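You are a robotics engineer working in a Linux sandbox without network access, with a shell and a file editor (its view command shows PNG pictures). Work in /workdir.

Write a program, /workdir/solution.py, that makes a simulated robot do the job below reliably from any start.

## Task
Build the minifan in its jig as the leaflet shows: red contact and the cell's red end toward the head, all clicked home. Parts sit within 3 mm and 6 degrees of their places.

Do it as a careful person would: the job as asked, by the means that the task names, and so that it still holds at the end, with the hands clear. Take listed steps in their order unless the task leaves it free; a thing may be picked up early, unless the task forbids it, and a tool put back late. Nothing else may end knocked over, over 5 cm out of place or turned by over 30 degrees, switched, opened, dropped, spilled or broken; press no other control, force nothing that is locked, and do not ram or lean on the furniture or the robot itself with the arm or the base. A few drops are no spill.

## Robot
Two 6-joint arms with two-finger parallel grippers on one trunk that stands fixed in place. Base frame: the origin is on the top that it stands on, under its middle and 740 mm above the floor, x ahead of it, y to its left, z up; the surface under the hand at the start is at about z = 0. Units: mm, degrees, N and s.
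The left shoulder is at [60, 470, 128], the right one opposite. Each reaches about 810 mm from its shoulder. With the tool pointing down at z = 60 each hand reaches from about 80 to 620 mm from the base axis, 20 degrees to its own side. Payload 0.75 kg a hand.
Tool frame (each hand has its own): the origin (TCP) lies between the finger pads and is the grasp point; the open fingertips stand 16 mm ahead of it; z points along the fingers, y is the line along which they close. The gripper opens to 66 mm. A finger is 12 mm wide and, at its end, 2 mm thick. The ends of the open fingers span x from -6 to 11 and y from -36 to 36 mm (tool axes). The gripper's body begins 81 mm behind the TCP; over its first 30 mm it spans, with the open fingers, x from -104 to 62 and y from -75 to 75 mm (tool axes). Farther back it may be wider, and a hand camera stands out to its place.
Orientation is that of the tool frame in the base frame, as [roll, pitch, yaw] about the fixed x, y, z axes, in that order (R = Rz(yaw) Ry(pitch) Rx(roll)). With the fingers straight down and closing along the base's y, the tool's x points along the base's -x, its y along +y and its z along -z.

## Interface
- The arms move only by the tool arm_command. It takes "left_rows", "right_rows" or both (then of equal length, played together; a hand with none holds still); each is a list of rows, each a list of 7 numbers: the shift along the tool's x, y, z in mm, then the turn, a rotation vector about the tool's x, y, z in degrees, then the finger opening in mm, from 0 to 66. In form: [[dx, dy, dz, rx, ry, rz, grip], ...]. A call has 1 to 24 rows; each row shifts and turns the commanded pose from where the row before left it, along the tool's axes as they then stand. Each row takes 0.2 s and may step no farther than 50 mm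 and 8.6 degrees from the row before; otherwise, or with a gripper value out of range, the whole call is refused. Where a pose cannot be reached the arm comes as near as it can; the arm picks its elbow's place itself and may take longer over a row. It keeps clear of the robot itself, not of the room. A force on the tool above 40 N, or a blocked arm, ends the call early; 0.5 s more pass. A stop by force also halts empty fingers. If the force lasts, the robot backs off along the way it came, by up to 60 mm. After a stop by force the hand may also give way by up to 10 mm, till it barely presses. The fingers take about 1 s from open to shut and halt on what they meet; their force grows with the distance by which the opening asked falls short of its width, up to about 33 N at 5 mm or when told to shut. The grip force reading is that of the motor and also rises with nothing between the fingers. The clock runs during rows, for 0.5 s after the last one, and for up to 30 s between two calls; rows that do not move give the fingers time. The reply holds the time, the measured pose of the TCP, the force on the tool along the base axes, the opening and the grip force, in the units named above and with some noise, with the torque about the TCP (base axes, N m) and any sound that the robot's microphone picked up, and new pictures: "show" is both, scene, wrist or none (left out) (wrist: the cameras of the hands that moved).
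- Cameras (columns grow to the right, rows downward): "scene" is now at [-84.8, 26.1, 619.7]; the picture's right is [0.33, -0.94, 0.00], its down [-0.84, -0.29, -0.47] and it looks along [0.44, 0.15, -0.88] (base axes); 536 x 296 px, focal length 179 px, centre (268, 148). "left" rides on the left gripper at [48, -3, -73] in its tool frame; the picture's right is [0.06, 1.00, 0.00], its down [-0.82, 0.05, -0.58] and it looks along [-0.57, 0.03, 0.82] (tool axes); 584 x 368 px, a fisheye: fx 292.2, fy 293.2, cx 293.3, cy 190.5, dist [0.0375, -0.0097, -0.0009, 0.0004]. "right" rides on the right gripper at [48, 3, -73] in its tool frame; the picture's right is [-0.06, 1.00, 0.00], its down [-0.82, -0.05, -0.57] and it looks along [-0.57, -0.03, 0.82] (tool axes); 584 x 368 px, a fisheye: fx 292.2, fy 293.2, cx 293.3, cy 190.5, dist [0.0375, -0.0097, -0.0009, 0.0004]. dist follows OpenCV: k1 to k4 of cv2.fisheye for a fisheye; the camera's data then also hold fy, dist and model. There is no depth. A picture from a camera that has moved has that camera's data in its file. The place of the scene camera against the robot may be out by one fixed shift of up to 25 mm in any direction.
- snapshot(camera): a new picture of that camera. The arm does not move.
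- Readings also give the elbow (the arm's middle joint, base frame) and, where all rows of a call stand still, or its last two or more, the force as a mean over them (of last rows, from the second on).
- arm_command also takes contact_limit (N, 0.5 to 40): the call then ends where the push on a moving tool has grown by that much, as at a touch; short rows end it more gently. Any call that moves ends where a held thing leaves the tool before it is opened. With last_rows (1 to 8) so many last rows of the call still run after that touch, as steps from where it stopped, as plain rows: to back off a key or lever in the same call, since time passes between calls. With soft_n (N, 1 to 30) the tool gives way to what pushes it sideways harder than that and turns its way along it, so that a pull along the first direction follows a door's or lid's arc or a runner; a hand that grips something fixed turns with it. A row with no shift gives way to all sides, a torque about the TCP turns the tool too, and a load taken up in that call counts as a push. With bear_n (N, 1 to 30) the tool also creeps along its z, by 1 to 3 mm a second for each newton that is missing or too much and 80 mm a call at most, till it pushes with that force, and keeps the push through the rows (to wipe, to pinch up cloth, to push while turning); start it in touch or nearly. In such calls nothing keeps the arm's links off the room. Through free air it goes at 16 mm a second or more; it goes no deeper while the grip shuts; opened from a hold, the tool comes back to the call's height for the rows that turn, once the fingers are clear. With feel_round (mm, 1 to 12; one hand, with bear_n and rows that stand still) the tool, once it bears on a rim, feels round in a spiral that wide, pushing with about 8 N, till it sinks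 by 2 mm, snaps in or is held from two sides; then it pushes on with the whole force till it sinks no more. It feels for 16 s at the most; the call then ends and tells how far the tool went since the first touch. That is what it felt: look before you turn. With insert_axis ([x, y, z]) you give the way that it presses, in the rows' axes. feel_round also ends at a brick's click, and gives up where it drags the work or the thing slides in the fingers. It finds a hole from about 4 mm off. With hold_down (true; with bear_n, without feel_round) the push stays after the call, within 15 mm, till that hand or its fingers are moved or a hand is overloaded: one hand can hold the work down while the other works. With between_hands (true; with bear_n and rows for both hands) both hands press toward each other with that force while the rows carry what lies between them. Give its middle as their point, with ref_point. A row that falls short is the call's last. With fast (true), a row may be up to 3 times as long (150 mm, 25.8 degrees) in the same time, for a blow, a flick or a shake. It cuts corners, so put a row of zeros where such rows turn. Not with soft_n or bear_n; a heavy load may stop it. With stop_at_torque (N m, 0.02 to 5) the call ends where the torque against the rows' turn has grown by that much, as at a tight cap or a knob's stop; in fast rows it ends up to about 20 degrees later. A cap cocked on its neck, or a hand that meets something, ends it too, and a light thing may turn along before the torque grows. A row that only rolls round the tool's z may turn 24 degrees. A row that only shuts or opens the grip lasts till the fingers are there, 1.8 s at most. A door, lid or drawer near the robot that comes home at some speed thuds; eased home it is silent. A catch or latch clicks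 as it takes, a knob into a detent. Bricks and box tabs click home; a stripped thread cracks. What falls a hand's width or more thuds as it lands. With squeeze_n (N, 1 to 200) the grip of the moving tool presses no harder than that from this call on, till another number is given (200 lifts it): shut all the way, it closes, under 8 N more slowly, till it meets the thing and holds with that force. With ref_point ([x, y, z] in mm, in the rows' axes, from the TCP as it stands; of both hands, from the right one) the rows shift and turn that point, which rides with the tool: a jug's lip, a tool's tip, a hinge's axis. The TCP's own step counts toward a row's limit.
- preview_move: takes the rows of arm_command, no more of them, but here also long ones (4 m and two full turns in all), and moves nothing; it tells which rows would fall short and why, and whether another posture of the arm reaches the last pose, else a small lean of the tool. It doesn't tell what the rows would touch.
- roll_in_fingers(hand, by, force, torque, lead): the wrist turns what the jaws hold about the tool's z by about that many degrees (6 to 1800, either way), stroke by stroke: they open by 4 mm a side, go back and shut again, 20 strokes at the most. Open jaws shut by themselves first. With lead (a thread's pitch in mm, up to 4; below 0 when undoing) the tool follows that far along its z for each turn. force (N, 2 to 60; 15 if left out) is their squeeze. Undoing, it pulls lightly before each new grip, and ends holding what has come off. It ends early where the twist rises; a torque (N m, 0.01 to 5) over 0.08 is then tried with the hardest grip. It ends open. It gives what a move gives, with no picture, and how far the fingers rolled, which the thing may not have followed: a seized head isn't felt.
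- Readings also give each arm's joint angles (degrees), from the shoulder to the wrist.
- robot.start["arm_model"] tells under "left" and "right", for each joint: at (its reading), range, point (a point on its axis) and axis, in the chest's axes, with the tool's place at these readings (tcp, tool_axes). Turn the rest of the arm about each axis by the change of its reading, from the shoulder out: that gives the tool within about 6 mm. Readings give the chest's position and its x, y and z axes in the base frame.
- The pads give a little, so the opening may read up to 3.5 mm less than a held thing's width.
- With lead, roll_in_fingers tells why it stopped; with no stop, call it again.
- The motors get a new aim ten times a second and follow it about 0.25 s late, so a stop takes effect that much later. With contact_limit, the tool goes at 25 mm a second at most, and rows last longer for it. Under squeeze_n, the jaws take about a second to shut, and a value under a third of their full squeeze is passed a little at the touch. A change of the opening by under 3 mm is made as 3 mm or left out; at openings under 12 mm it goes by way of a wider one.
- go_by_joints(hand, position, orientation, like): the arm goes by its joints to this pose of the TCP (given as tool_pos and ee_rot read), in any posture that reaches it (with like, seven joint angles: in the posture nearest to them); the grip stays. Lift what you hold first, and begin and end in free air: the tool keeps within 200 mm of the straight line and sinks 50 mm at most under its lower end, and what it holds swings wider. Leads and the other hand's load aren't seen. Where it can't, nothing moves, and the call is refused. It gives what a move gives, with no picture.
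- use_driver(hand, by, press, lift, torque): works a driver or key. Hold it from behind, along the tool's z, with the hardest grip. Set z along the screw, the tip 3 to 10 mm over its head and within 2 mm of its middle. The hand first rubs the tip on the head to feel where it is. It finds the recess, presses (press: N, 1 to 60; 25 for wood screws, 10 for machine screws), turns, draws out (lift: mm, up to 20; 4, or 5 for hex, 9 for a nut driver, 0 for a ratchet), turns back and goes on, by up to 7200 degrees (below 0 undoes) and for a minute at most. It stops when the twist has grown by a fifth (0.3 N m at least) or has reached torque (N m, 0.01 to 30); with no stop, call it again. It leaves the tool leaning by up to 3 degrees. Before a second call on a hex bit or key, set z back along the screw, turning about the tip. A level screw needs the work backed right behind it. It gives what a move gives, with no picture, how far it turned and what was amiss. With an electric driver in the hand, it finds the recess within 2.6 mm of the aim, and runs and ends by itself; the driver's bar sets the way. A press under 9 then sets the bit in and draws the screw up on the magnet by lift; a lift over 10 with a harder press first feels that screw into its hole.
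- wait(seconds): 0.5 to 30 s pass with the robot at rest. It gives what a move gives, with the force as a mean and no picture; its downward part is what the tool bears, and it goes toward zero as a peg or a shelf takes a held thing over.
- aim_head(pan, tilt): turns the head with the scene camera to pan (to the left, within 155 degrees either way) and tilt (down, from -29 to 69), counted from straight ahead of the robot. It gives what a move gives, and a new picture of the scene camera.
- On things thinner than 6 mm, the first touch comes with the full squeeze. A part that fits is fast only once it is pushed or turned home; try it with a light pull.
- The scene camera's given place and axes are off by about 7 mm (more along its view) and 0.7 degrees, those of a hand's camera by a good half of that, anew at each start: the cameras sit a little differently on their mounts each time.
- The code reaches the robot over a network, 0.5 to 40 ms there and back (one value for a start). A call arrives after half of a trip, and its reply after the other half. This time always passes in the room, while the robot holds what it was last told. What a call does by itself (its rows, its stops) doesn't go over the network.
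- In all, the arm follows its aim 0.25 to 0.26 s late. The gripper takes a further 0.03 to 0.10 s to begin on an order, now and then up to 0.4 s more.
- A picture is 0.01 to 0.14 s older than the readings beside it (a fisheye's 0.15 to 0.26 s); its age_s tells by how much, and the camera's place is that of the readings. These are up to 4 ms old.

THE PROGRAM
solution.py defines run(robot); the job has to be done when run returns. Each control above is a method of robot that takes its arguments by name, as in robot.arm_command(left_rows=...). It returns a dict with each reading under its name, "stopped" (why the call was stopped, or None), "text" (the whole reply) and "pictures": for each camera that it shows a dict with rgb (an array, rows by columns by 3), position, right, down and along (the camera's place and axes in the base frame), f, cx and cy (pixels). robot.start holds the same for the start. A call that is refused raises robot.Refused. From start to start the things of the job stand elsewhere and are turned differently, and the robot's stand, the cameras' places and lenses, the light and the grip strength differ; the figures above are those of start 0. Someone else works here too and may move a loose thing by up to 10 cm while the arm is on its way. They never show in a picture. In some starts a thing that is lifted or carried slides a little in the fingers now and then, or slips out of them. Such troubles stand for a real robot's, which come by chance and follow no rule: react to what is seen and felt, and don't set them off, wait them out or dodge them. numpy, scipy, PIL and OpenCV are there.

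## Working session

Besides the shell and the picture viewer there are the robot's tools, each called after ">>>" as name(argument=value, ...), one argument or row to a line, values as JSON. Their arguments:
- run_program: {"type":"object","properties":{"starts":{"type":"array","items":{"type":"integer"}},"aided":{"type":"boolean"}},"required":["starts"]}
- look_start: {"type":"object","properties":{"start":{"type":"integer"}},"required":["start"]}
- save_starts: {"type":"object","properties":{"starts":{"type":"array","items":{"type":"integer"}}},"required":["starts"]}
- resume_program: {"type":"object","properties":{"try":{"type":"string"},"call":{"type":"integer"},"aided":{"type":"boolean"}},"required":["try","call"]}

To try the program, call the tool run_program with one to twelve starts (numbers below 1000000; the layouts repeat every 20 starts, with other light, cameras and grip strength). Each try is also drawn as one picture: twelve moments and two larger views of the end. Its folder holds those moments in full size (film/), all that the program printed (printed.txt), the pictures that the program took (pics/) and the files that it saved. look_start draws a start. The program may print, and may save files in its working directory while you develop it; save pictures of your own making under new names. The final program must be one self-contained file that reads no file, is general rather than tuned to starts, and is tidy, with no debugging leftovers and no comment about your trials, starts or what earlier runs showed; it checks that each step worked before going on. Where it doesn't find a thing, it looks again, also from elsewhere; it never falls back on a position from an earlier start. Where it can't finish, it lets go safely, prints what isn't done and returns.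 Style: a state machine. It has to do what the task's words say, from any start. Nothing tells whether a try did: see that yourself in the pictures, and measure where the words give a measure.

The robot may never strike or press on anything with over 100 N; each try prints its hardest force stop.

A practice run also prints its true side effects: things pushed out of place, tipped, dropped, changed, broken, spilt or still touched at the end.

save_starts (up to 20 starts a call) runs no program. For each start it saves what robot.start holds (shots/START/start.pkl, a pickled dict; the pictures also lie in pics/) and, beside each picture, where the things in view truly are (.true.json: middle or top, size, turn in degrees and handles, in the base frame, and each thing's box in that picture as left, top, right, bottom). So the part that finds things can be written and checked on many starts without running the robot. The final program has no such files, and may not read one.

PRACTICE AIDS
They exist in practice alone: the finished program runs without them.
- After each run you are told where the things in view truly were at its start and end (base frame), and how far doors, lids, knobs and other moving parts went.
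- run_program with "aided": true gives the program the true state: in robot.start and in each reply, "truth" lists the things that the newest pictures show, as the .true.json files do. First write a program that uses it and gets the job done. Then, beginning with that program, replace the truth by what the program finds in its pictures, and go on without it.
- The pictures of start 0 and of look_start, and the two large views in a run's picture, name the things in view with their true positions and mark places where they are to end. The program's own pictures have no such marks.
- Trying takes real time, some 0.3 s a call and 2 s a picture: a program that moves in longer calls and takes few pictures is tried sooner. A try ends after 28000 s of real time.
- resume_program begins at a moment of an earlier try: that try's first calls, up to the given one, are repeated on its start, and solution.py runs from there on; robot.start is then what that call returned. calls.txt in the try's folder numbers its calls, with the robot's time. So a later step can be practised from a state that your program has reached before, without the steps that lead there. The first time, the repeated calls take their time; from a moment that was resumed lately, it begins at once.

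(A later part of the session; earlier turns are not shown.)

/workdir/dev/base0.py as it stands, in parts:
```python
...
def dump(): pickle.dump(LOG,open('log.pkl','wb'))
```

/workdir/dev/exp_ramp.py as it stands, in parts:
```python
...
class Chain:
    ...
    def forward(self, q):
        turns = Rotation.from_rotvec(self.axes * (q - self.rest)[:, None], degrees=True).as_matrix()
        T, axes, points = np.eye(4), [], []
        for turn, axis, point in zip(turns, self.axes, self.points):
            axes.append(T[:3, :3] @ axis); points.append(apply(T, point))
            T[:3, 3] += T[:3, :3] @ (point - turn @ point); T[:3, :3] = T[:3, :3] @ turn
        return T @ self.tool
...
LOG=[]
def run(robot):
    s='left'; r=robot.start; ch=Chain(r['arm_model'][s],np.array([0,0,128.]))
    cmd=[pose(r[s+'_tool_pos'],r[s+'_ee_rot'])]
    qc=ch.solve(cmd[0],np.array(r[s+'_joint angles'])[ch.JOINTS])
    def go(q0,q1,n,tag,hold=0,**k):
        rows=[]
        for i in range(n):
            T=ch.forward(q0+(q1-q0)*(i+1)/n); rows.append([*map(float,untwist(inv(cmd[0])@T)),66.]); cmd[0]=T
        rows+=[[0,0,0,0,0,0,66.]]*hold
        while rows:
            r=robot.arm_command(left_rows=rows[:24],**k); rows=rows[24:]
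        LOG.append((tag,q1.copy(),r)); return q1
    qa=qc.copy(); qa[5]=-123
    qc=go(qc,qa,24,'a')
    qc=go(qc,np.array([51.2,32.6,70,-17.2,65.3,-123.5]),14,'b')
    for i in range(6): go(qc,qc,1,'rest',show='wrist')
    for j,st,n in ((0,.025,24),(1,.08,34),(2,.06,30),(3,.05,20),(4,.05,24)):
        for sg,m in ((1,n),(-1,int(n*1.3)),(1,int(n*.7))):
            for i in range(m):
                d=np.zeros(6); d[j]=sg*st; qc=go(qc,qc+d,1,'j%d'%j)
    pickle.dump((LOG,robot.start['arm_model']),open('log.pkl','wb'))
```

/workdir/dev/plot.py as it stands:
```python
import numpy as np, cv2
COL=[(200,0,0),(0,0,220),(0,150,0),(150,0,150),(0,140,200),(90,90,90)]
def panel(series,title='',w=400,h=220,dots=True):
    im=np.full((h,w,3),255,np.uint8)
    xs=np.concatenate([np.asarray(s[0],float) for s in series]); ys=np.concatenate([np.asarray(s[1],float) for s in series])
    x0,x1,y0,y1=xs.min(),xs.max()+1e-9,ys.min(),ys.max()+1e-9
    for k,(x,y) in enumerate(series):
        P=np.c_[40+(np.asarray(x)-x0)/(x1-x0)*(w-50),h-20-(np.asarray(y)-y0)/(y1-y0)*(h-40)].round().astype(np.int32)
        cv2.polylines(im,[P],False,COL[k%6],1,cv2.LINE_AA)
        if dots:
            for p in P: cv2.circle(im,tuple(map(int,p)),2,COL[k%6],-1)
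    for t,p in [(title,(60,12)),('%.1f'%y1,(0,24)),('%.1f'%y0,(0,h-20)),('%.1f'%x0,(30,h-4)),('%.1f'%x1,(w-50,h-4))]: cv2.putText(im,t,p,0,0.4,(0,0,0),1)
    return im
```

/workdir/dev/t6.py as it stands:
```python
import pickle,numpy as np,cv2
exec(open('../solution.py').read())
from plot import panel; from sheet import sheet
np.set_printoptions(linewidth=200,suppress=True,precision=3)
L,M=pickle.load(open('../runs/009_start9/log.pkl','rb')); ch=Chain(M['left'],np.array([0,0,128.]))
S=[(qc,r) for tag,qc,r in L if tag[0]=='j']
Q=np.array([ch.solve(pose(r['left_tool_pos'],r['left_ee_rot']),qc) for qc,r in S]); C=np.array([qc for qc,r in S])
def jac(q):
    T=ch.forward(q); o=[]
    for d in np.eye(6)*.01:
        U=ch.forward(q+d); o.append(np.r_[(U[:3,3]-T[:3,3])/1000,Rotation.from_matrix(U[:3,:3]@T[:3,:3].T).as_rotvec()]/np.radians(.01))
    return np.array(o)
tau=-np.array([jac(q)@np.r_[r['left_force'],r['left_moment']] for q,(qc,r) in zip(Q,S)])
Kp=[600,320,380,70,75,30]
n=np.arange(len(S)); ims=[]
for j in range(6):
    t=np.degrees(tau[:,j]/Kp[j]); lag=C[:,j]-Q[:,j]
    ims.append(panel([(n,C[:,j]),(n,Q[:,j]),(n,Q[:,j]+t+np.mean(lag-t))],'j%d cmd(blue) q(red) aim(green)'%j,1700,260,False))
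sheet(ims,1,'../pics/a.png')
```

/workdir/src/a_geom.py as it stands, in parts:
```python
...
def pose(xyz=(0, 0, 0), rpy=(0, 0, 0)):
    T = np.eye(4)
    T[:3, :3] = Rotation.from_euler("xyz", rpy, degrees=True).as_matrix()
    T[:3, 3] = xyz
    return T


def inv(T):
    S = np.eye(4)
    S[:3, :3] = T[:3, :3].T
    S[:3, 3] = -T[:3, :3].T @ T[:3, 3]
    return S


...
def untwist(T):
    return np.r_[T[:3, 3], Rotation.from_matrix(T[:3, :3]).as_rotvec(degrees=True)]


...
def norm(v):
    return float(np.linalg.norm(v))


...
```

View /workdir/pics/a.png

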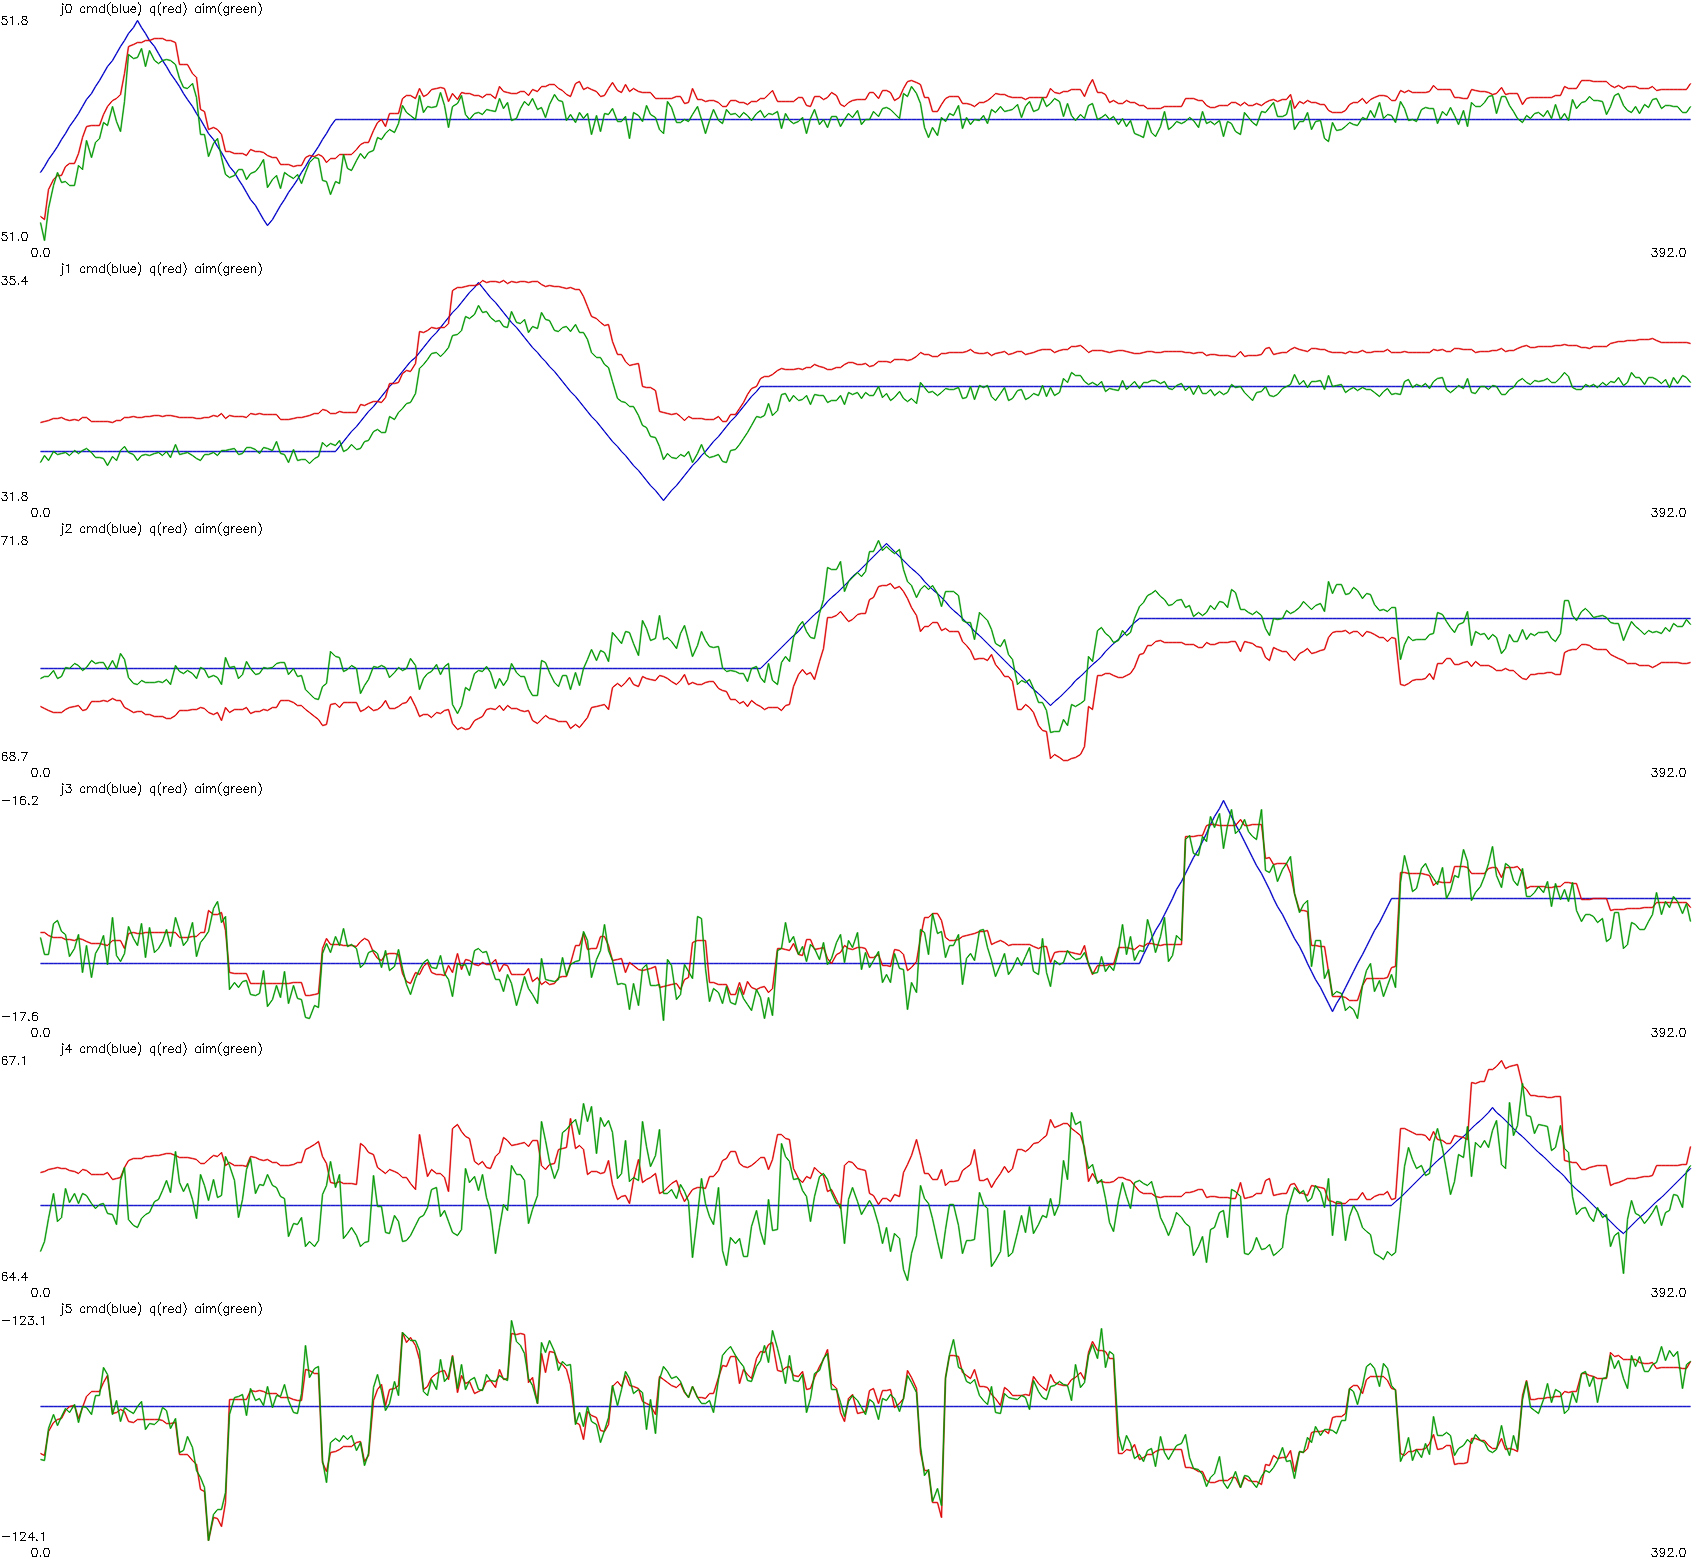

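```bash
cd /workdir/dev; export OMP_NUM_THREADS=1 OPENBLAS_NUM_THREADS=1; cat >> t6.py <<'EOF'
np.set_printoptions(linewidth=200,suppress=True,precision=2)
for i in list(range(24,72))+list(range(262,332)):
    qc,r=S[i]; T=pose(r['left_tool_pos'],r['left_ee_rot']); U=ch.forward(qc)
    e=Rotation.from_matrix(T[:3,:3]@U[:3,:3].T).as_rotvec(degrees=True)
    print(i,r['t'],'dp',np.array(r['left_tool_pos'])-S[i-1][1]['left_tool_pos'],'perr',(T[:3,3]-U[:3,3]).round(1),'rerr',e,round(norm(e),2),'q-c',Q[i]-C[i])
EOF
python3 t6.py
```

```text
24 32.0 dp [0. 0. 0.] perr [ 0.4 -0.1 -2.1] rerr [0.3  0.4  0.21] 0.55 q-c [-0.06  0.54 -0.62  0.18  0.57 -0.06]
25 32.7 dp [ 0.  -0.1  0.1] perr [ 0.2 -0.4 -2. ] rerr [0.3  0.4  0.18] 0.54 q-c [-0.03  0.55 -0.66  0.19  0.6  -0.06]
26 33.5 dp [0. 0. 0.] perr [ 0.1 -0.6 -2. ] rerr [0.3  0.4  0.16] 0.53 q-c [-0.    0.55 -0.66  0.19  0.6  -0.06]
27 34.2 dp [ 0.  -0.1  0. ] perr [-0.1 -0.8 -2. ] rerr [0.3  0.4  0.13] 0.52 q-c [ 0.03  0.57 -0.69  0.19  0.62 -0.06]
28 35.0 dp [0. 0. 0.] perr [-0.3 -1.  -2. ] rerr [0.3  0.4  0.11] 0.52 q-c [ 0.06  0.57 -0.69  0.19  0.62 -0.06]
29 35.7 dp [0.  0.  0.1] perr [-0.5 -1.2 -1.9] rerr [0.3  0.4  0.08] 0.51 q-c [ 0.08  0.56 -0.7   0.19  0.63 -0.06]
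30 36.5 dp [0.1 0.  0. ] perr [-0.5 -1.3 -1.9] rerr [0.3  0.4  0.06] 0.51 q-c [ 0.1   0.58 -0.72  0.19  0.64 -0.08]
31 37.2 dp [0. 0. 0.] perr [-0.7 -1.5 -1.9] rerr [0.3  0.4  0.03] 0.51 q-c [ 0.12  0.58 -0.72  0.19  0.64 -0.08]
32 38.0 dp [ 0.   0.1 -0.1] perr [-0.9 -1.6 -2. ] rerr [0.3  0.4  0.01] 0.5 q-c [ 0.14  0.56 -0.68  0.19  0.61 -0.07]
33 38.7 dp [ 0.5  0.8 -0.2] perr [-0.5 -0.9 -2.2] rerr [ 0.4   0.4  -0.08] 0.57 q-c [ 0.08  0.54 -0.6   0.16  0.59 -0.22]
34 39.5 dp [0. 0. 0.] perr [-0.7 -1.1 -2.2] rerr [ 0.4   0.4  -0.11] 0.58 q-c [ 0.11  0.54 -0.6   0.16  0.59 -0.22]
35 40.2 dp [0. 0. 0.] perr [-0.9 -1.3 -2.2] rerr [ 0.4   0.4  -0.13] 0.58 q-c [ 0.13  0.54 -0.6   0.16  0.59 -0.22]
36 40.9 dp [0.2 0.2 0. ] perr [-0.9 -1.2 -2.2] rerr [ 0.4   0.4  -0.16] 0.59 q-c [ 0.13  0.54 -0.59  0.16  0.57 -0.25]
37 41.7 dp [0.1 0.1 0. ] perr [-0.9 -1.3 -2.2] rerr [ 0.4   0.4  -0.18] 0.59 q-c [ 0.13  0.53 -0.59  0.17  0.57 -0.27]
38 42.4 dp [ 0.8  0.7 -0.1] perr [-0.3 -0.8 -2.3] rerr [ 0.4   0.4  -0.21] 0.6 q-c [ 0.04  0.53 -0.56  0.19  0.51 -0.38]
39 43.2 dp [0.1 0.  0. ] perr [-0.4 -0.9 -2.3] rerr [ 0.4   0.4  -0.23] 0.61 q-c [ 0.06  0.54 -0.58  0.19  0.52 -0.39]
40 43.9 dp [0.2 0.2 0.1] perr [-0.4 -0.9 -2.2] rerr [ 0.4   0.5  -0.36] 0.74 q-c [ 0.01  0.55 -0.64  0.32  0.57 -0.62]
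41 44.7 dp [0. 0. 0.] perr [-0.5 -1.1 -2.2] rerr [ 0.4   0.5  -0.28] 0.7 q-c [ 0.05  0.57 -0.67  0.3   0.62 -0.51]
42 45.4 dp [0.  0.1 0. ] perr [-0.7 -1.1 -2.2] rerr [ 0.4   0.5  -0.31] 0.71 q-c [ 0.06  0.55 -0.64  0.3   0.6  -0.52]
43 46.2 dp [ 0.3 -0.1  0.1] perr [-0.6 -1.4 -2.1] rerr [ 0.4   0.5  -0.33] 0.72 q-c [ 0.07  0.6  -0.75  0.31  0.65 -0.55]
44 46.9 dp [ 0.5  0.8 -0.2] perr [-0.2 -0.8 -2.3] rerr [ 0.4   0.4  -0.26] 0.62 q-c [ 0.03  0.53 -0.56  0.2   0.49 -0.44]
45 47.6 dp [0.8 0.3 0.2] perr [ 0.4 -0.7 -2.1] rerr [0.39 0.21 0.12] 0.46 q-c [ 0.05  0.58 -0.64 -0.06  0.53  0.03]
46 48.4 dp [ 0.   0.1 -0.1] perr [ 0.2 -0.7 -2.2] rerr [0.39 0.21 0.09] 0.45 q-c [ 0.07  0.57 -0.59 -0.06  0.5   0.04]
47 49.1 dp [0. 0. 0.] perr [ 0.  -0.9 -2.2] rerr [0.39 0.21 0.07] 0.45 q-c [ 0.1   0.57 -0.59 -0.06  0.5   0.04]
48 49.9 dp [0. 0. 0.] perr [-0.1 -1.1 -2.2] rerr [0.39 0.21 0.04] 0.44 q-c [ 0.12  0.57 -0.59 -0.06  0.5   0.04]
49 50.6 dp [0.  0.1 0. ] perr [-0.3 -1.1 -2.2] rerr [0.39 0.21 0.02] 0.44 q-c [ 0.14  0.55 -0.57 -0.06  0.48  0.03]
50 51.4 dp [ 0.   0.  -0.1] perr [-0.5 -1.3 -2.3] rerr [0.49 0.21 0.03] 0.53 q-c [ 0.19  0.61 -0.66 -0.12  0.6   0.07]
51 52.1 dp [0.  0.1 0. ] perr [-0.6 -1.4 -2.3] rerr [0.49 0.21 0.  ] 0.53 q-c [ 0.21  0.6  -0.63 -0.12  0.58  0.07]
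52 52.9 dp [ 0.   0.  -0.1] perr [-0.8 -1.5 -2.4] rerr [ 0.49  0.21 -0.02] 0.53 q-c [ 0.23  0.6  -0.62 -0.13  0.57  0.08]
53 53.6 dp [0.  0.1 0. ] perr [-1.  -1.6 -2.4] rerr [ 0.49  0.21 -0.05] 0.53 q-c [ 0.25  0.58 -0.59 -0.13  0.56  0.07]
54 54.4 dp [0.1 0.  0. ] perr [-1.1 -1.8 -2.4] rerr [ 0.49  0.21 -0.07] 0.53 q-c [ 0.27  0.6  -0.61 -0.12  0.56  0.06]
55 55.1 dp [ 0.   0.1 -0.1] perr [-0.9 -1.5 -2.5] rerr [ 0.49  0.21 -0.05] 0.53 q-c [ 0.23  0.58 -0.57 -0.13  0.53  0.06]
56 55.9 dp [0. 0. 0.] perr [-0.7 -1.3 -2.5] rerr [ 0.49  0.21 -0.02] 0.53 q-c [ 0.21  0.58 -0.57 -0.13  0.53  0.06]
57 56.6 dp [0.  0.4 0.1] perr [-0.5 -0.8 -2.4] rerr [0.49 0.21 0.  ] 0.53 q-c [ 0.16  0.51 -0.46 -0.12  0.49  0.04]
58 57.4 dp [0. 0. 0.] perr [-0.4 -0.6 -2.4] rerr [0.49 0.21 0.03] 0.53 q-c [ 0.13  0.51 -0.46 -0.12  0.49  0.04]
59 58.1 dp [0. 0. 0.] perr [-0.2 -0.4 -2.4] rerr [0.49 0.21 0.05] 0.53 q-c [ 0.11  0.51 -0.46 -0.12  0.49  0.04]
60 58.8 dp [0.1 0.  0. ] perr [ 0.1 -0.3 -2.4] rerr [0.49 0.21 0.08] 0.53 q-c [ 0.07  0.53 -0.49 -0.12  0.5   0.03]
61 59.6 dp [ 0.  -0.1  0.1] perr [ 0.2 -0.2 -2.3] rerr [0.49 0.21 0.1 ] 0.54 q-c [ 0.05  0.54 -0.53 -0.12  0.53  0.03]
62 60.3 dp [0. 0. 0.] perr [ 0.4 -0.  -2.3] rerr [0.49 0.21 0.13] 0.54 q-c [ 0.03  0.54 -0.53 -0.12  0.53  0.03]
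63 61.1 dp [-0.1  0.2  0.1] perr [ 0.5  0.3 -2.2] rerr [0.58 0.21 0.29] 0.68 q-c [ 0.03  0.57 -0.59 -0.2   0.69  0.17]
64 61.8 dp [ 0.  -0.1  0.1] perr [ 0.7  0.4 -2.1] rerr [0.58 0.21 0.31] 0.69 q-c [ 0.01  0.58 -0.63 -0.2   0.72  0.17]
65 62.6 dp [ 0.1 -0.1  0.1] perr [ 0.9  0.5 -2. ] rerr [0.58 0.2  0.34] 0.7 q-c [-0.01  0.6  -0.7  -0.19  0.75  0.16]
66 63.3 dp [ 0.  -0.1  0.1] perr [ 1.1  0.6 -1.9] rerr [0.58 0.2  0.36] 0.71 q-c [-0.03  0.61 -0.74 -0.19  0.78  0.15]
67 64.1 dp [-0.1 -1.2 -0.2] perr [ 1.2 -0.5 -2.1] rerr [0.39 0.3  0.02] 0.5 q-c [-0.07  0.67 -0.82  0.09  0.61 -0.26]
68 64.8 dp [ 0.1 -0.2  0. ] perr [ 1.4 -0.5 -2.1] rerr [0.3  0.31 0.01] 0.43 q-c [-0.11  0.66 -0.81  0.15  0.51 -0.3 ]
69 65.6 dp [-0.4  0.3 -1. ] perr [ 1.2 -0.  -3.1] rerr [0.3  0.31 0.03] 0.43 q-c [-0.12  0.61 -0.51  0.12  0.29 -0.21]
70 66.3 dp [ 0.   0.  -0.1] perr [ 1.4  0.1 -3.2] rerr [0.3  0.31 0.06] 0.43 q-c [-0.15  0.61 -0.5   0.12  0.27 -0.21]
71 67.1 dp [ 0.  -0.2  0. ] perr [ 1.4 -0.1 -2.4] rerr [0.24 0.26 0.06] 0.35 q-c [-0.13  0.56 -0.56  0.12  0.3  -0.2 ]
262 210.6 dp [ 0.   0.  -0.2] perr [ 0.4 -1.5 -2.5] rerr [ 0.19  0.15 -0.22] 0.33 q-c [ 0.06  0.55 -0.5   0.05  0.15 -0.24]
263 211.3 dp [-0.3  0.5 -0.9] perr [ 0.2 -0.9 -3.3] rerr [ 0.32  0.21 -0.2 ] 0.44 q-c [ 0.04  0.57 -0.39  0.02  0.15 -0.22]
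264 212.1 dp [0. 0. 0.] perr [ 0.3 -0.8 -3.3] rerr [ 0.35  0.18 -0.22] 0.45 q-c [ 0.04  0.57 -0.39 -0.03  0.15 -0.22]
265 212.8 dp [-0.1  0.1 -0.1] perr [ 0.4 -0.6 -3.3] rerr [ 0.38  0.14 -0.23] 0.46 q-c [ 0.04  0.55 -0.32 -0.09  0.11 -0.2 ]
266 213.6 dp [ 0.   0.  -0.1] perr [ 0.5 -0.5 -3.4] rerr [ 0.41  0.1  -0.24] 0.49 q-c [ 0.04  0.55 -0.31 -0.14  0.1  -0.2 ]
267 214.3 dp [ 0.  -0.1  0. ] perr [ 0.6 -0.6 -3.3] rerr [ 0.44  0.06 -0.25] 0.51 q-c [ 0.05  0.57 -0.34 -0.19  0.11 -0.2 ]
268 215.0 dp [0. 0. 0.] perr [ 0.7 -0.5 -3.3] rerr [ 0.47  0.02 -0.27] 0.54 q-c [ 0.05  0.57 -0.34 -0.24  0.11 -0.2 ]
269 215.8 dp [0. 0. 0.] perr [ 0.9 -0.4 -3.2] rerr [ 0.5  -0.01 -0.28] 0.57 q-c [ 0.05  0.57 -0.34 -0.29  0.11 -0.2 ]
270 216.5 dp [0. 0. 0.] perr [ 1.  -0.3 -3.2] rerr [ 0.53 -0.05 -0.29] 0.61 q-c [ 0.05  0.57 -0.34 -0.34  0.11 -0.2 ]
271 217.3 dp [0. 0. 0.] perr [ 1.1 -0.2 -3.2] rerr [ 0.56 -0.09 -0.3 ] 0.64 q-c [ 0.05  0.57 -0.34 -0.39  0.11 -0.2 ]
272 218.0 dp [-1.9 -1.3 -0.3] perr [-0.7 -1.4 -3.4] rerr [ 0.22  0.38 -0.25] 0.5 q-c [ 0.08  0.55 -0.37  0.23  0.16 -0.28]
273 218.8 dp [0. 0. 0.] perr [-0.5 -1.3 -3.4] rerr [ 0.25  0.34 -0.26] 0.5 q-c [ 0.08  0.55 -0.37  0.18  0.16 -0.28]
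274 219.5 dp [0.  0.  0.1] perr [-0.4 -1.3 -3.2] rerr [ 0.28  0.3  -0.27] 0.49 q-c [ 0.08  0.54 -0.38  0.13  0.18 -0.28]
275 220.3 dp [0.1 0.  0.1] perr [-0.2 -1.2 -3.1] rerr [ 0.31  0.26 -0.28] 0.5 q-c [ 0.07  0.55 -0.41  0.09  0.2  -0.3 ]
276 221.0 dp [0. 0. 0.] perr [-0.1 -1.1 -3. ] rerr [ 0.34  0.23 -0.3 ] 0.51 q-c [ 0.07  0.55 -0.41  0.04  0.2  -0.3 ]
277 221.8 dp [ 0.  -0.1  0.1] perr [ 0.1 -1.1 -2.9] rerr [ 0.28  0.19 -0.34] 0.48 q-c [ 0.06  0.51 -0.35  0.05  0.1  -0.34]
278 222.5 dp [0.1 0.  0. ] perr [ 0.3 -1.  -2.8] rerr [ 0.31  0.15 -0.35] 0.49 q-c [ 0.05  0.52 -0.37  0.    0.1  -0.35]
279 223.3 dp [0. 0. 0.] perr [ 0.4 -0.9 -2.8] rerr [ 0.34  0.11 -0.36] 0.51 q-c [ 0.05  0.52 -0.37 -0.05  0.1  -0.35]
280 224.0 dp [-0.1  0.   0. ] perr [ 0.4 -0.8 -2.8] rerr [ 0.37  0.08 -0.38] 0.53 q-c [ 0.06  0.51 -0.35 -0.1   0.1  -0.34]
281 224.8 dp [0. 0. 0.] perr [ 0.6 -0.8 -2.7] rerr [ 0.4   0.04 -0.39] 0.56 q-c [ 0.06  0.51 -0.35 -0.15  0.1  -0.34]
282 225.5 dp [0. 0. 0.] perr [ 0.4 -0.8 -2.8] rerr [ 0.37  0.08 -0.38] 0.53 q-c [ 0.06  0.51 -0.35 -0.1   0.1  -0.34]
283 226.2 dp [-0.1  0.   0. ] perr [ 0.2 -0.9 -2.8] rerr [ 0.34  0.11 -0.36] 0.51 q-c [ 0.06  0.49 -0.33 -0.05  0.09 -0.33]
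284 227.0 dp [0. 0. 0.] perr [ 0.1 -1.  -2.8] rerr [ 0.31  0.15 -0.35] 0.49 q-c [ 0.06  0.49 -0.33 -0.    0.09 -0.33]
285 227.7 dp [ 0.   0.1 -0.1] perr [-0. -1. -3.] rerr [ 0.37  0.29 -0.31] 0.56 q-c [ 0.05  0.58 -0.48  0.09  0.29 -0.37]
286 228.5 dp [ 0.  -0.1  0.1] perr [-0.2 -1.2 -2.9] rerr [ 0.25  0.23 -0.33] 0.47 q-c [ 0.06  0.49 -0.33  0.1   0.09 -0.33]
287 229.2 dp [0.1 0.  0. ] perr [-0.2 -1.3 -3. ] rerr [ 0.22  0.27 -0.31] 0.47 q-c [ 0.06  0.51 -0.35  0.15  0.1  -0.34]
288 230.0 dp [0.  0.  0.1] perr [-0.3 -1.4 -2.9] rerr [ 0.19  0.3  -0.3 ] 0.47 q-c [ 0.06  0.5  -0.36  0.2   0.11 -0.35]
289 230.8 dp [ 0.  -0.1  0.1] perr [-0.4 -1.5 -2.9] rerr [ 0.16  0.34 -0.29] 0.47 q-c [ 0.06  0.51 -0.4   0.25  0.14 -0.35]
290 231.5 dp [0.1 0.  0. ] perr [-0.5 -1.6 -2.9] rerr [ 0.13  0.38 -0.28] 0.49 q-c [ 0.05  0.52 -0.42  0.31  0.15 -0.36]
291 232.2 dp [0.5 0.3 0. ] perr [-0.1 -1.4 -3. ] rerr [ 0.28  0.31 -0.2 ] 0.47 q-c [ 0.07  0.62 -0.56  0.15  0.31 -0.27]
292 233.0 dp [ 0.  -0.1  0.1] perr [-0.2 -1.6 -2.9] rerr [ 0.25  0.35 -0.19] 0.47 q-c [ 0.07  0.63 -0.6   0.2   0.33 -0.27]
293 233.7 dp [0.  0.  0.1] perr [-0.3 -1.7 -2.8] rerr [ 0.13  0.29 -0.21] 0.38 q-c [ 0.08  0.53 -0.42  0.21  0.12 -0.23]
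294 234.5 dp [0.1 0.  0. ] perr [-0.4 -1.8 -2.9] rerr [ 0.1   0.33 -0.19] 0.4 q-c [ 0.07  0.54 -0.45  0.26  0.13 -0.24]
295 235.2 dp [ 0.  -0.1  0. ] perr [-0.5 -2.  -2.9] rerr [ 0.07  0.37 -0.18] 0.42 q-c [ 0.08  0.56 -0.47  0.31  0.14 -0.24]
296 236.0 dp [0. 0. 0.] perr [-0.6 -2.  -3. ] rerr [ 0.04  0.41 -0.17] 0.44 q-c [ 0.08  0.56 -0.47  0.36  0.14 -0.24]
297 236.7 dp [0.  0.1 0. ] perr [-0.7 -2.  -3. ] rerr [ 0.1   0.44 -0.13] 0.47 q-c [ 0.09  0.6  -0.54  0.35  0.26 -0.2 ]
298 237.5 dp [0.8 0.4 0.1] perr [-0.1 -1.7 -3. ] rerr [ 0.17  0.38 -0.18] 0.45 q-c [ 0.04  0.63 -0.6   0.28  0.27 -0.3 ]
299 238.2 dp [ 0.   0.  -0.1] perr [-0.2 -1.8 -3.1] rerr [ 0.13  0.32 -0.17] 0.38 q-c [ 0.07  0.6  -0.5   0.22  0.16 -0.21]
300 239.0 dp [0.  0.1 0. ] perr [-0.3 -1.8 -3.2] rerr [ 0.1   0.35 -0.16] 0.4 q-c [ 0.06  0.58 -0.47  0.27  0.14 -0.21]
301 239.7 dp [-0.1  0.  -0.1] perr [-0.5 -1.9 -3.3] rerr [ 0.07  0.39 -0.14] 0.42 q-c [ 0.07  0.57 -0.44  0.32  0.12 -0.19]
302 240.4 dp [0.5 0.6 0.1] perr [-0.2 -1.4 -3.2] rerr [ 0.23  0.33 -0.07] 0.41 q-c [ 0.06  0.61 -0.5   0.16  0.25 -0.12]
303 241.2 dp [ 0.   0.  -0.1] perr [-0.3 -1.4 -3.4] rerr [ 0.2   0.36 -0.05] 0.42 q-c [ 0.06  0.62 -0.49  0.21  0.23 -0.11]
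304 241.9 dp [0.  0.1 0. ] perr [-0.4 -1.4 -3.4] rerr [ 0.17  0.4  -0.04] 0.44 q-c [ 0.06  0.6  -0.46  0.25  0.22 -0.12]
305 242.7 dp [ 0.   0.  -0.1] perr [-0.5 -1.5 -3.6] rerr [ 0.14  0.44 -0.03] 0.46 q-c [ 0.06  0.61 -0.45  0.3   0.21 -0.11]
306 243.4 dp [ 0.3  0.6 -0.5] perr [-0.4 -1.  -4.1] rerr [ 0.2   0.38 -0.08] 0.44 q-c [ 0.03  0.57 -0.27  0.2   0.06 -0.12]
307 244.2 dp [0.3 0.5 0. ] perr [-0.2 -0.6 -4.2] rerr [ 0.26  0.31 -0.04] 0.41 q-c [ 0.03  0.55 -0.2   0.09  0.04 -0.05]
308 244.9 dp [ 0.   0.  -0.1] perr [-0.1 -0.5 -4.2] rerr [ 0.3   0.27 -0.05] 0.41 q-c [ 0.03  0.56 -0.19  0.04  0.03 -0.04]
309 245.8 dp [0. 0. 0.] perr [ 0.1 -0.4 -4.2] rerr [ 0.33  0.24 -0.06] 0.41 q-c [ 0.03  0.56 -0.19 -0.01  0.03 -0.04]
310 246.5 dp [-0.1  0.   0. ] perr [ 0.1 -0.3 -4.1] rerr [ 0.36  0.2  -0.07] 0.41 q-c [ 0.04  0.54 -0.17 -0.06  0.02 -0.03]
311 247.3 dp [-0.1 -0.1  0. ] perr [ 0.1 -0.3 -4.1] rerr [0.39 0.16 0.01] 0.42 q-c [ 0.06  0.57 -0.21 -0.13  0.07  0.09]
312 248.0 dp [-0.1  0.   0. ] perr [ 0.1 -0.3 -4. ] rerr [0.42 0.12 0.  ] 0.43 q-c [ 0.07  0.55 -0.19 -0.18  0.07  0.1 ]
313 248.8 dp [0. 0. 0.] perr [ 0.3 -0.2 -4. ] rerr [ 0.45  0.09 -0.01] 0.45 q-c [ 0.07  0.55 -0.19 -0.23  0.07  0.1 ]
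314 249.5 dp [-0.3 -0.2 -0.1] perr [ 0.1 -0.3 -4.1] rerr [ 0.48  0.15 -0.02] 0.5 q-c [ 0.08  0.59 -0.26 -0.19  0.16  0.06]
315 250.3 dp [0. 0. 0.] perr [ 0.2 -0.2 -4. ] rerr [0.41 0.11 0.03] 0.43 q-c [ 0.06  0.55 -0.19 -0.19  0.07  0.13]
316 251.0 dp [-0.1 -0.1  0. ] perr [ 0.2 -0.2 -4. ] rerr [0.44 0.07 0.02] 0.45 q-c [ 0.08  0.56 -0.2  -0.25  0.08  0.14]
317 251.8 dp [ 0.  -0.1  0.1] perr [ 0.4 -0.2 -3.8] rerr [0.47 0.04 0.  ] 0.48 q-c [ 0.08  0.57 -0.24 -0.29  0.11  0.14]
318 252.5 dp [ 0.  -0.1  0.1] perr [ 0.5 -0.2 -3.7] rerr [ 0.5  -0.   -0.01] 0.5 q-c [ 0.09  0.58 -0.28 -0.34  0.13  0.14]
319 253.2 dp [0. 0. 0.] perr [ 0.6 -0.2 -3.6] rerr [ 0.53 -0.04 -0.02] 0.54 q-c [ 0.09  0.58 -0.28 -0.39  0.13  0.14]
320 254.0 dp [ 0.1 -0.1  0.1] perr [ 0.8 -0.2 -3.5] rerr [ 0.56 -0.08 -0.03] 0.57 q-c [ 0.09  0.6  -0.34 -0.44  0.17  0.12]
321 254.8 dp [ 0.  -0.1  0.1] perr [ 1.  -0.2 -3.3] rerr [ 0.5  -0.11 -0.08] 0.52 q-c [ 0.07  0.56 -0.28 -0.42  0.07  0.09]
322 255.5 dp [0.  0.  0.1] perr [ 1.  -0.3 -3.2] rerr [ 0.46 -0.14 -0.09] 0.49 q-c [ 0.07  0.55 -0.29 -0.42  0.03  0.08]
323 256.2 dp [-1.4 -1.1  2.8] perr [-0.3 -1.6 -0.4] rerr [ 0.33  0.33 -0.04] 0.47 q-c [ 0.11  0.55 -0.95  0.16  0.85 -0.22]
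324 257.0 dp [ 0.1  0.  -0.1] perr [-0.1 -1.7 -0.5] rerr [ 0.29  0.31 -0.05] 0.43 q-c [ 0.1   0.57 -0.96  0.16  0.79 -0.22]
325 257.7 dp [-0.1  0.  -0.1] perr [-0.1 -1.9 -0.5] rerr [ 0.25  0.28 -0.07] 0.38 q-c [ 0.11  0.56 -0.93  0.15  0.72 -0.21]
326 258.5 dp [ 0.   0.1 -0.1] perr [ 0.  -1.9 -0.6] rerr [ 0.21  0.25 -0.08] 0.34 q-c [ 0.1   0.55 -0.89  0.15  0.64 -0.2 ]
327 259.2 dp [ 0.   0.  -0.1] perr [ 0.1 -2.1 -0.7] rerr [ 0.18  0.23 -0.1 ] 0.3 q-c [ 0.1   0.55 -0.88  0.15  0.58 -0.2 ]
328 260.0 dp [0. 0. 0.] perr [ 0.2 -2.2 -0.6] rerr [ 0.14  0.2  -0.11] 0.26 q-c [ 0.1   0.55 -0.88  0.15  0.53 -0.2 ]
329 260.7 dp [ 0.   0.  -0.1] perr [ 0.3 -2.4 -0.7] rerr [ 0.1   0.17 -0.12] 0.23 q-c [ 0.1   0.56 -0.87  0.15  0.46 -0.19]
330 261.5 dp [-0.1  0.1 -0.3] perr [ 0.3 -2.4 -1. ] rerr [ 0.06  0.15 -0.14] 0.21 q-c [ 0.11  0.55 -0.79  0.14  0.35 -0.17]
331 262.2 dp [ 0.   0.  -0.1] perr [ 0.4 -2.6 -1.1] rerr [ 0.11  0.12 -0.12] 0.2 q-c [ 0.13  0.61 -0.88  0.08  0.41 -0.13]
```

```bash
cd /workdir; python3 - <<'EOF'
s=open('dev/exp_ramp.py').read()
a=s.index("    for i in range(6): go(qc")
s=s[:a]+'''    def kick(q1,k,tag):
        rows=[]
        for q in (q1+k,q1):
            T=ch.forward(q); rows.append([*map(float,untwist(inv(cmd[0])@T)),66.]); cmd[0]=T
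        LOG.append((tag,q1.copy(),robot.arm_command(left_rows=rows))); return q1
    for j,st,n in ((0,.04,14),(2,.09,18),(3,.06,14),(4,.07,16)):
        for sg,m in ((1,n),(-1,int(n*1.3))):
            for i in range(m):
                d=np.zeros(6); d[j]=sg*st; qc=kick(qc+d,np.array([0,0,0,0,0,4.]),'j%d'%j)
    for j,st,n in ((0,.04,14),(2,.09,18),(3,.06,14),(4,.07,16)):
        for sg,m in ((1,n),(-1,int(n*1.3))):
            for i in range(m):
                d=np.zeros(6); d[j]=sg*st; qc=qc+d; T=ch.forward(qc)
                try:
                    r=robot.go_by_joints(hand='left',position=list(map(float,T[:3,3])),orientation=list(map(float,Rotation.from_matrix(T[:3,:3]).as_euler('xyz',degrees=True))),like=list(map(float,np.insert(qc,2,0))))
                    LOG.append(('jj%d'%j,qc.copy(),r))
                except robot.Refused as e: print(e)
    print(r['text'])
    pickle.dump((LOG,robot.start['arm_model']),open('log.pkl','wb'))
'''
open('dev/exp_ramp2.py','w').write(s)
EOF
(sed -n '1,52p' src/a_geom.py; cat dev/exp_ramp2.py) > solution.py
```

```text
(no output)
```

>>> run_program(
  starts=[9],
)

```text
start 9: the program ran to its end; ended at 248 s after 284 calls; force stops 0; side effects: none; picture: runs/010_start9/film.png
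truly, at the start (base frame, mm): small motor middle [360.0, 195.0, 34.0], turned -90.0 degrees; circuit board middle [275.0, 195.0, 29.0], turned -90.0 degrees; red contact plate middle [330.0, -50.0, 30.0], turned -90.0 degrees; black contact plate middle [330.0, -130.0, 30.0], turned -90.0 degrees; battery cell middle [445.0, -230.0, 30.0], turned -90.0 degrees; strap eye middle [310.0, -220.0, 28.0], turned -90.0 degrees; motor clamp middle [350.0, 275.0, 29.0], turned -90.0 degrees; fan rotor middle [463.0, 228.0, 29.0], turned -90.0 degrees; fan grille middle [453.0, 365.0, 40.0], turned -90.0 degrees; grille centre cap middle [335.0, 360.0, 27.0], turned -90.0 degrees; push button middle [270.0, 275.0, 27.0], turned -90.0 degrees; switch cover middle [470.0, -45.0, 31.0], turned -90.0 degrees; battery lid middle [447.0, -137.0, 31.0], turned -90.0 degrees; minifan shell middle [384.0, 75.0, 29.0], turned -90.0 degrees; minifan jig board middle [375.0, 75.0, 14.0], turned -90.0 degrees; minifan leaflet middle [640.0, 75.0, 133.0], turned -90.0 degrees
truly, at the end (base frame, mm): small motor middle [360.0, 195.0, 34.0], turned -90.0 degrees; circuit board middle [275.0, 195.0, 29.0], turned -90.0 degrees; red contact plate middle [330.0, -50.0, 30.0], turned -90.0 degrees; black contact plate middle [330.0, -130.0, 30.0], turned -90.0 degrees; battery cell middle [445.0, -230.0, 30.0], turned -90.0 degrees; strap eye middle [310.0, -220.0, 28.0], turned -90.0 degrees; motor clamp middle [350.0, 275.0, 29.0], turned -90.0 degrees; fan rotor middle [463.0, 228.0, 29.0], turned -90.0 degrees; fan grille middle [453.0, 365.0, 40.0], turned -90.0 degrees; grille centre cap middle [335.0, 360.0, 27.0], turned -90.0 degrees; push button middle [270.0, 275.0, 27.0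], turned -90.0 degrees; switch cover middle [470.0, -45.0, 31.0], turned -90.0 degrees; battery lid middle [447.0, -137.0, 31.0], turned -90.0 degrees; minifan shell middle [384.0, 75.0, 29.0], turned -90.0 degrees; minifan jig board middle [375.0, 75.0, 14.0], turned -90.0 degrees; minifan leaflet middle [640.0, 75.0, 133.0], turned -90.0 degrees
t: 248.3
left_tool_pos: [449.6, 77.7, 90.8]
left_ee_rot: [-179.6, -20.4, 0.0]
left_force: [-2.7, 4.0, -1.5]
left_moment: [0.0, 0.07, -0.04]
left_finger_gap: 66.0
left_gripper_force: 0.0
left_joint angles: [50.9, 33.5, 0.0, 69.5, -17.7, 65.2, -123.3]
left_elbow: [195.9, 302.9, 345.0]
right_tool_pos: [283.3, -54.8, 267.3]
right_ee_rot: [-179.4, -0.4, -179.7]
right_force: [0.3, 0.8, -0.2]
right_moment: [0.02, 0.01, 0.02]
right_finger_gap: 66.0
right_gripper_force: 0.1
right_joint angles: [61.7, 27.6, 0.0, 42.8, 0.1, 110.4, 61.4]
right_elbow: [151.1, -301.0, 366.2]
chest position: [0.1, -0.1, 128.0]
chest axes: [[1.0, 0.0, 0.0], [0.0, 1.0, 0.0], [0.0, 0.0, 1.0]]
head pan, tilt: [12.2, 47.7]
```

```bash
cd /workdir/dev; export OMP_NUM_THREADS=1 OPENBLAS_NUM_THREADS=1; sed -i '/^P=np.array/,$d; s/009_start9/010_start9/' t6.py; python3 t6.py
```

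```text
(no output)
```

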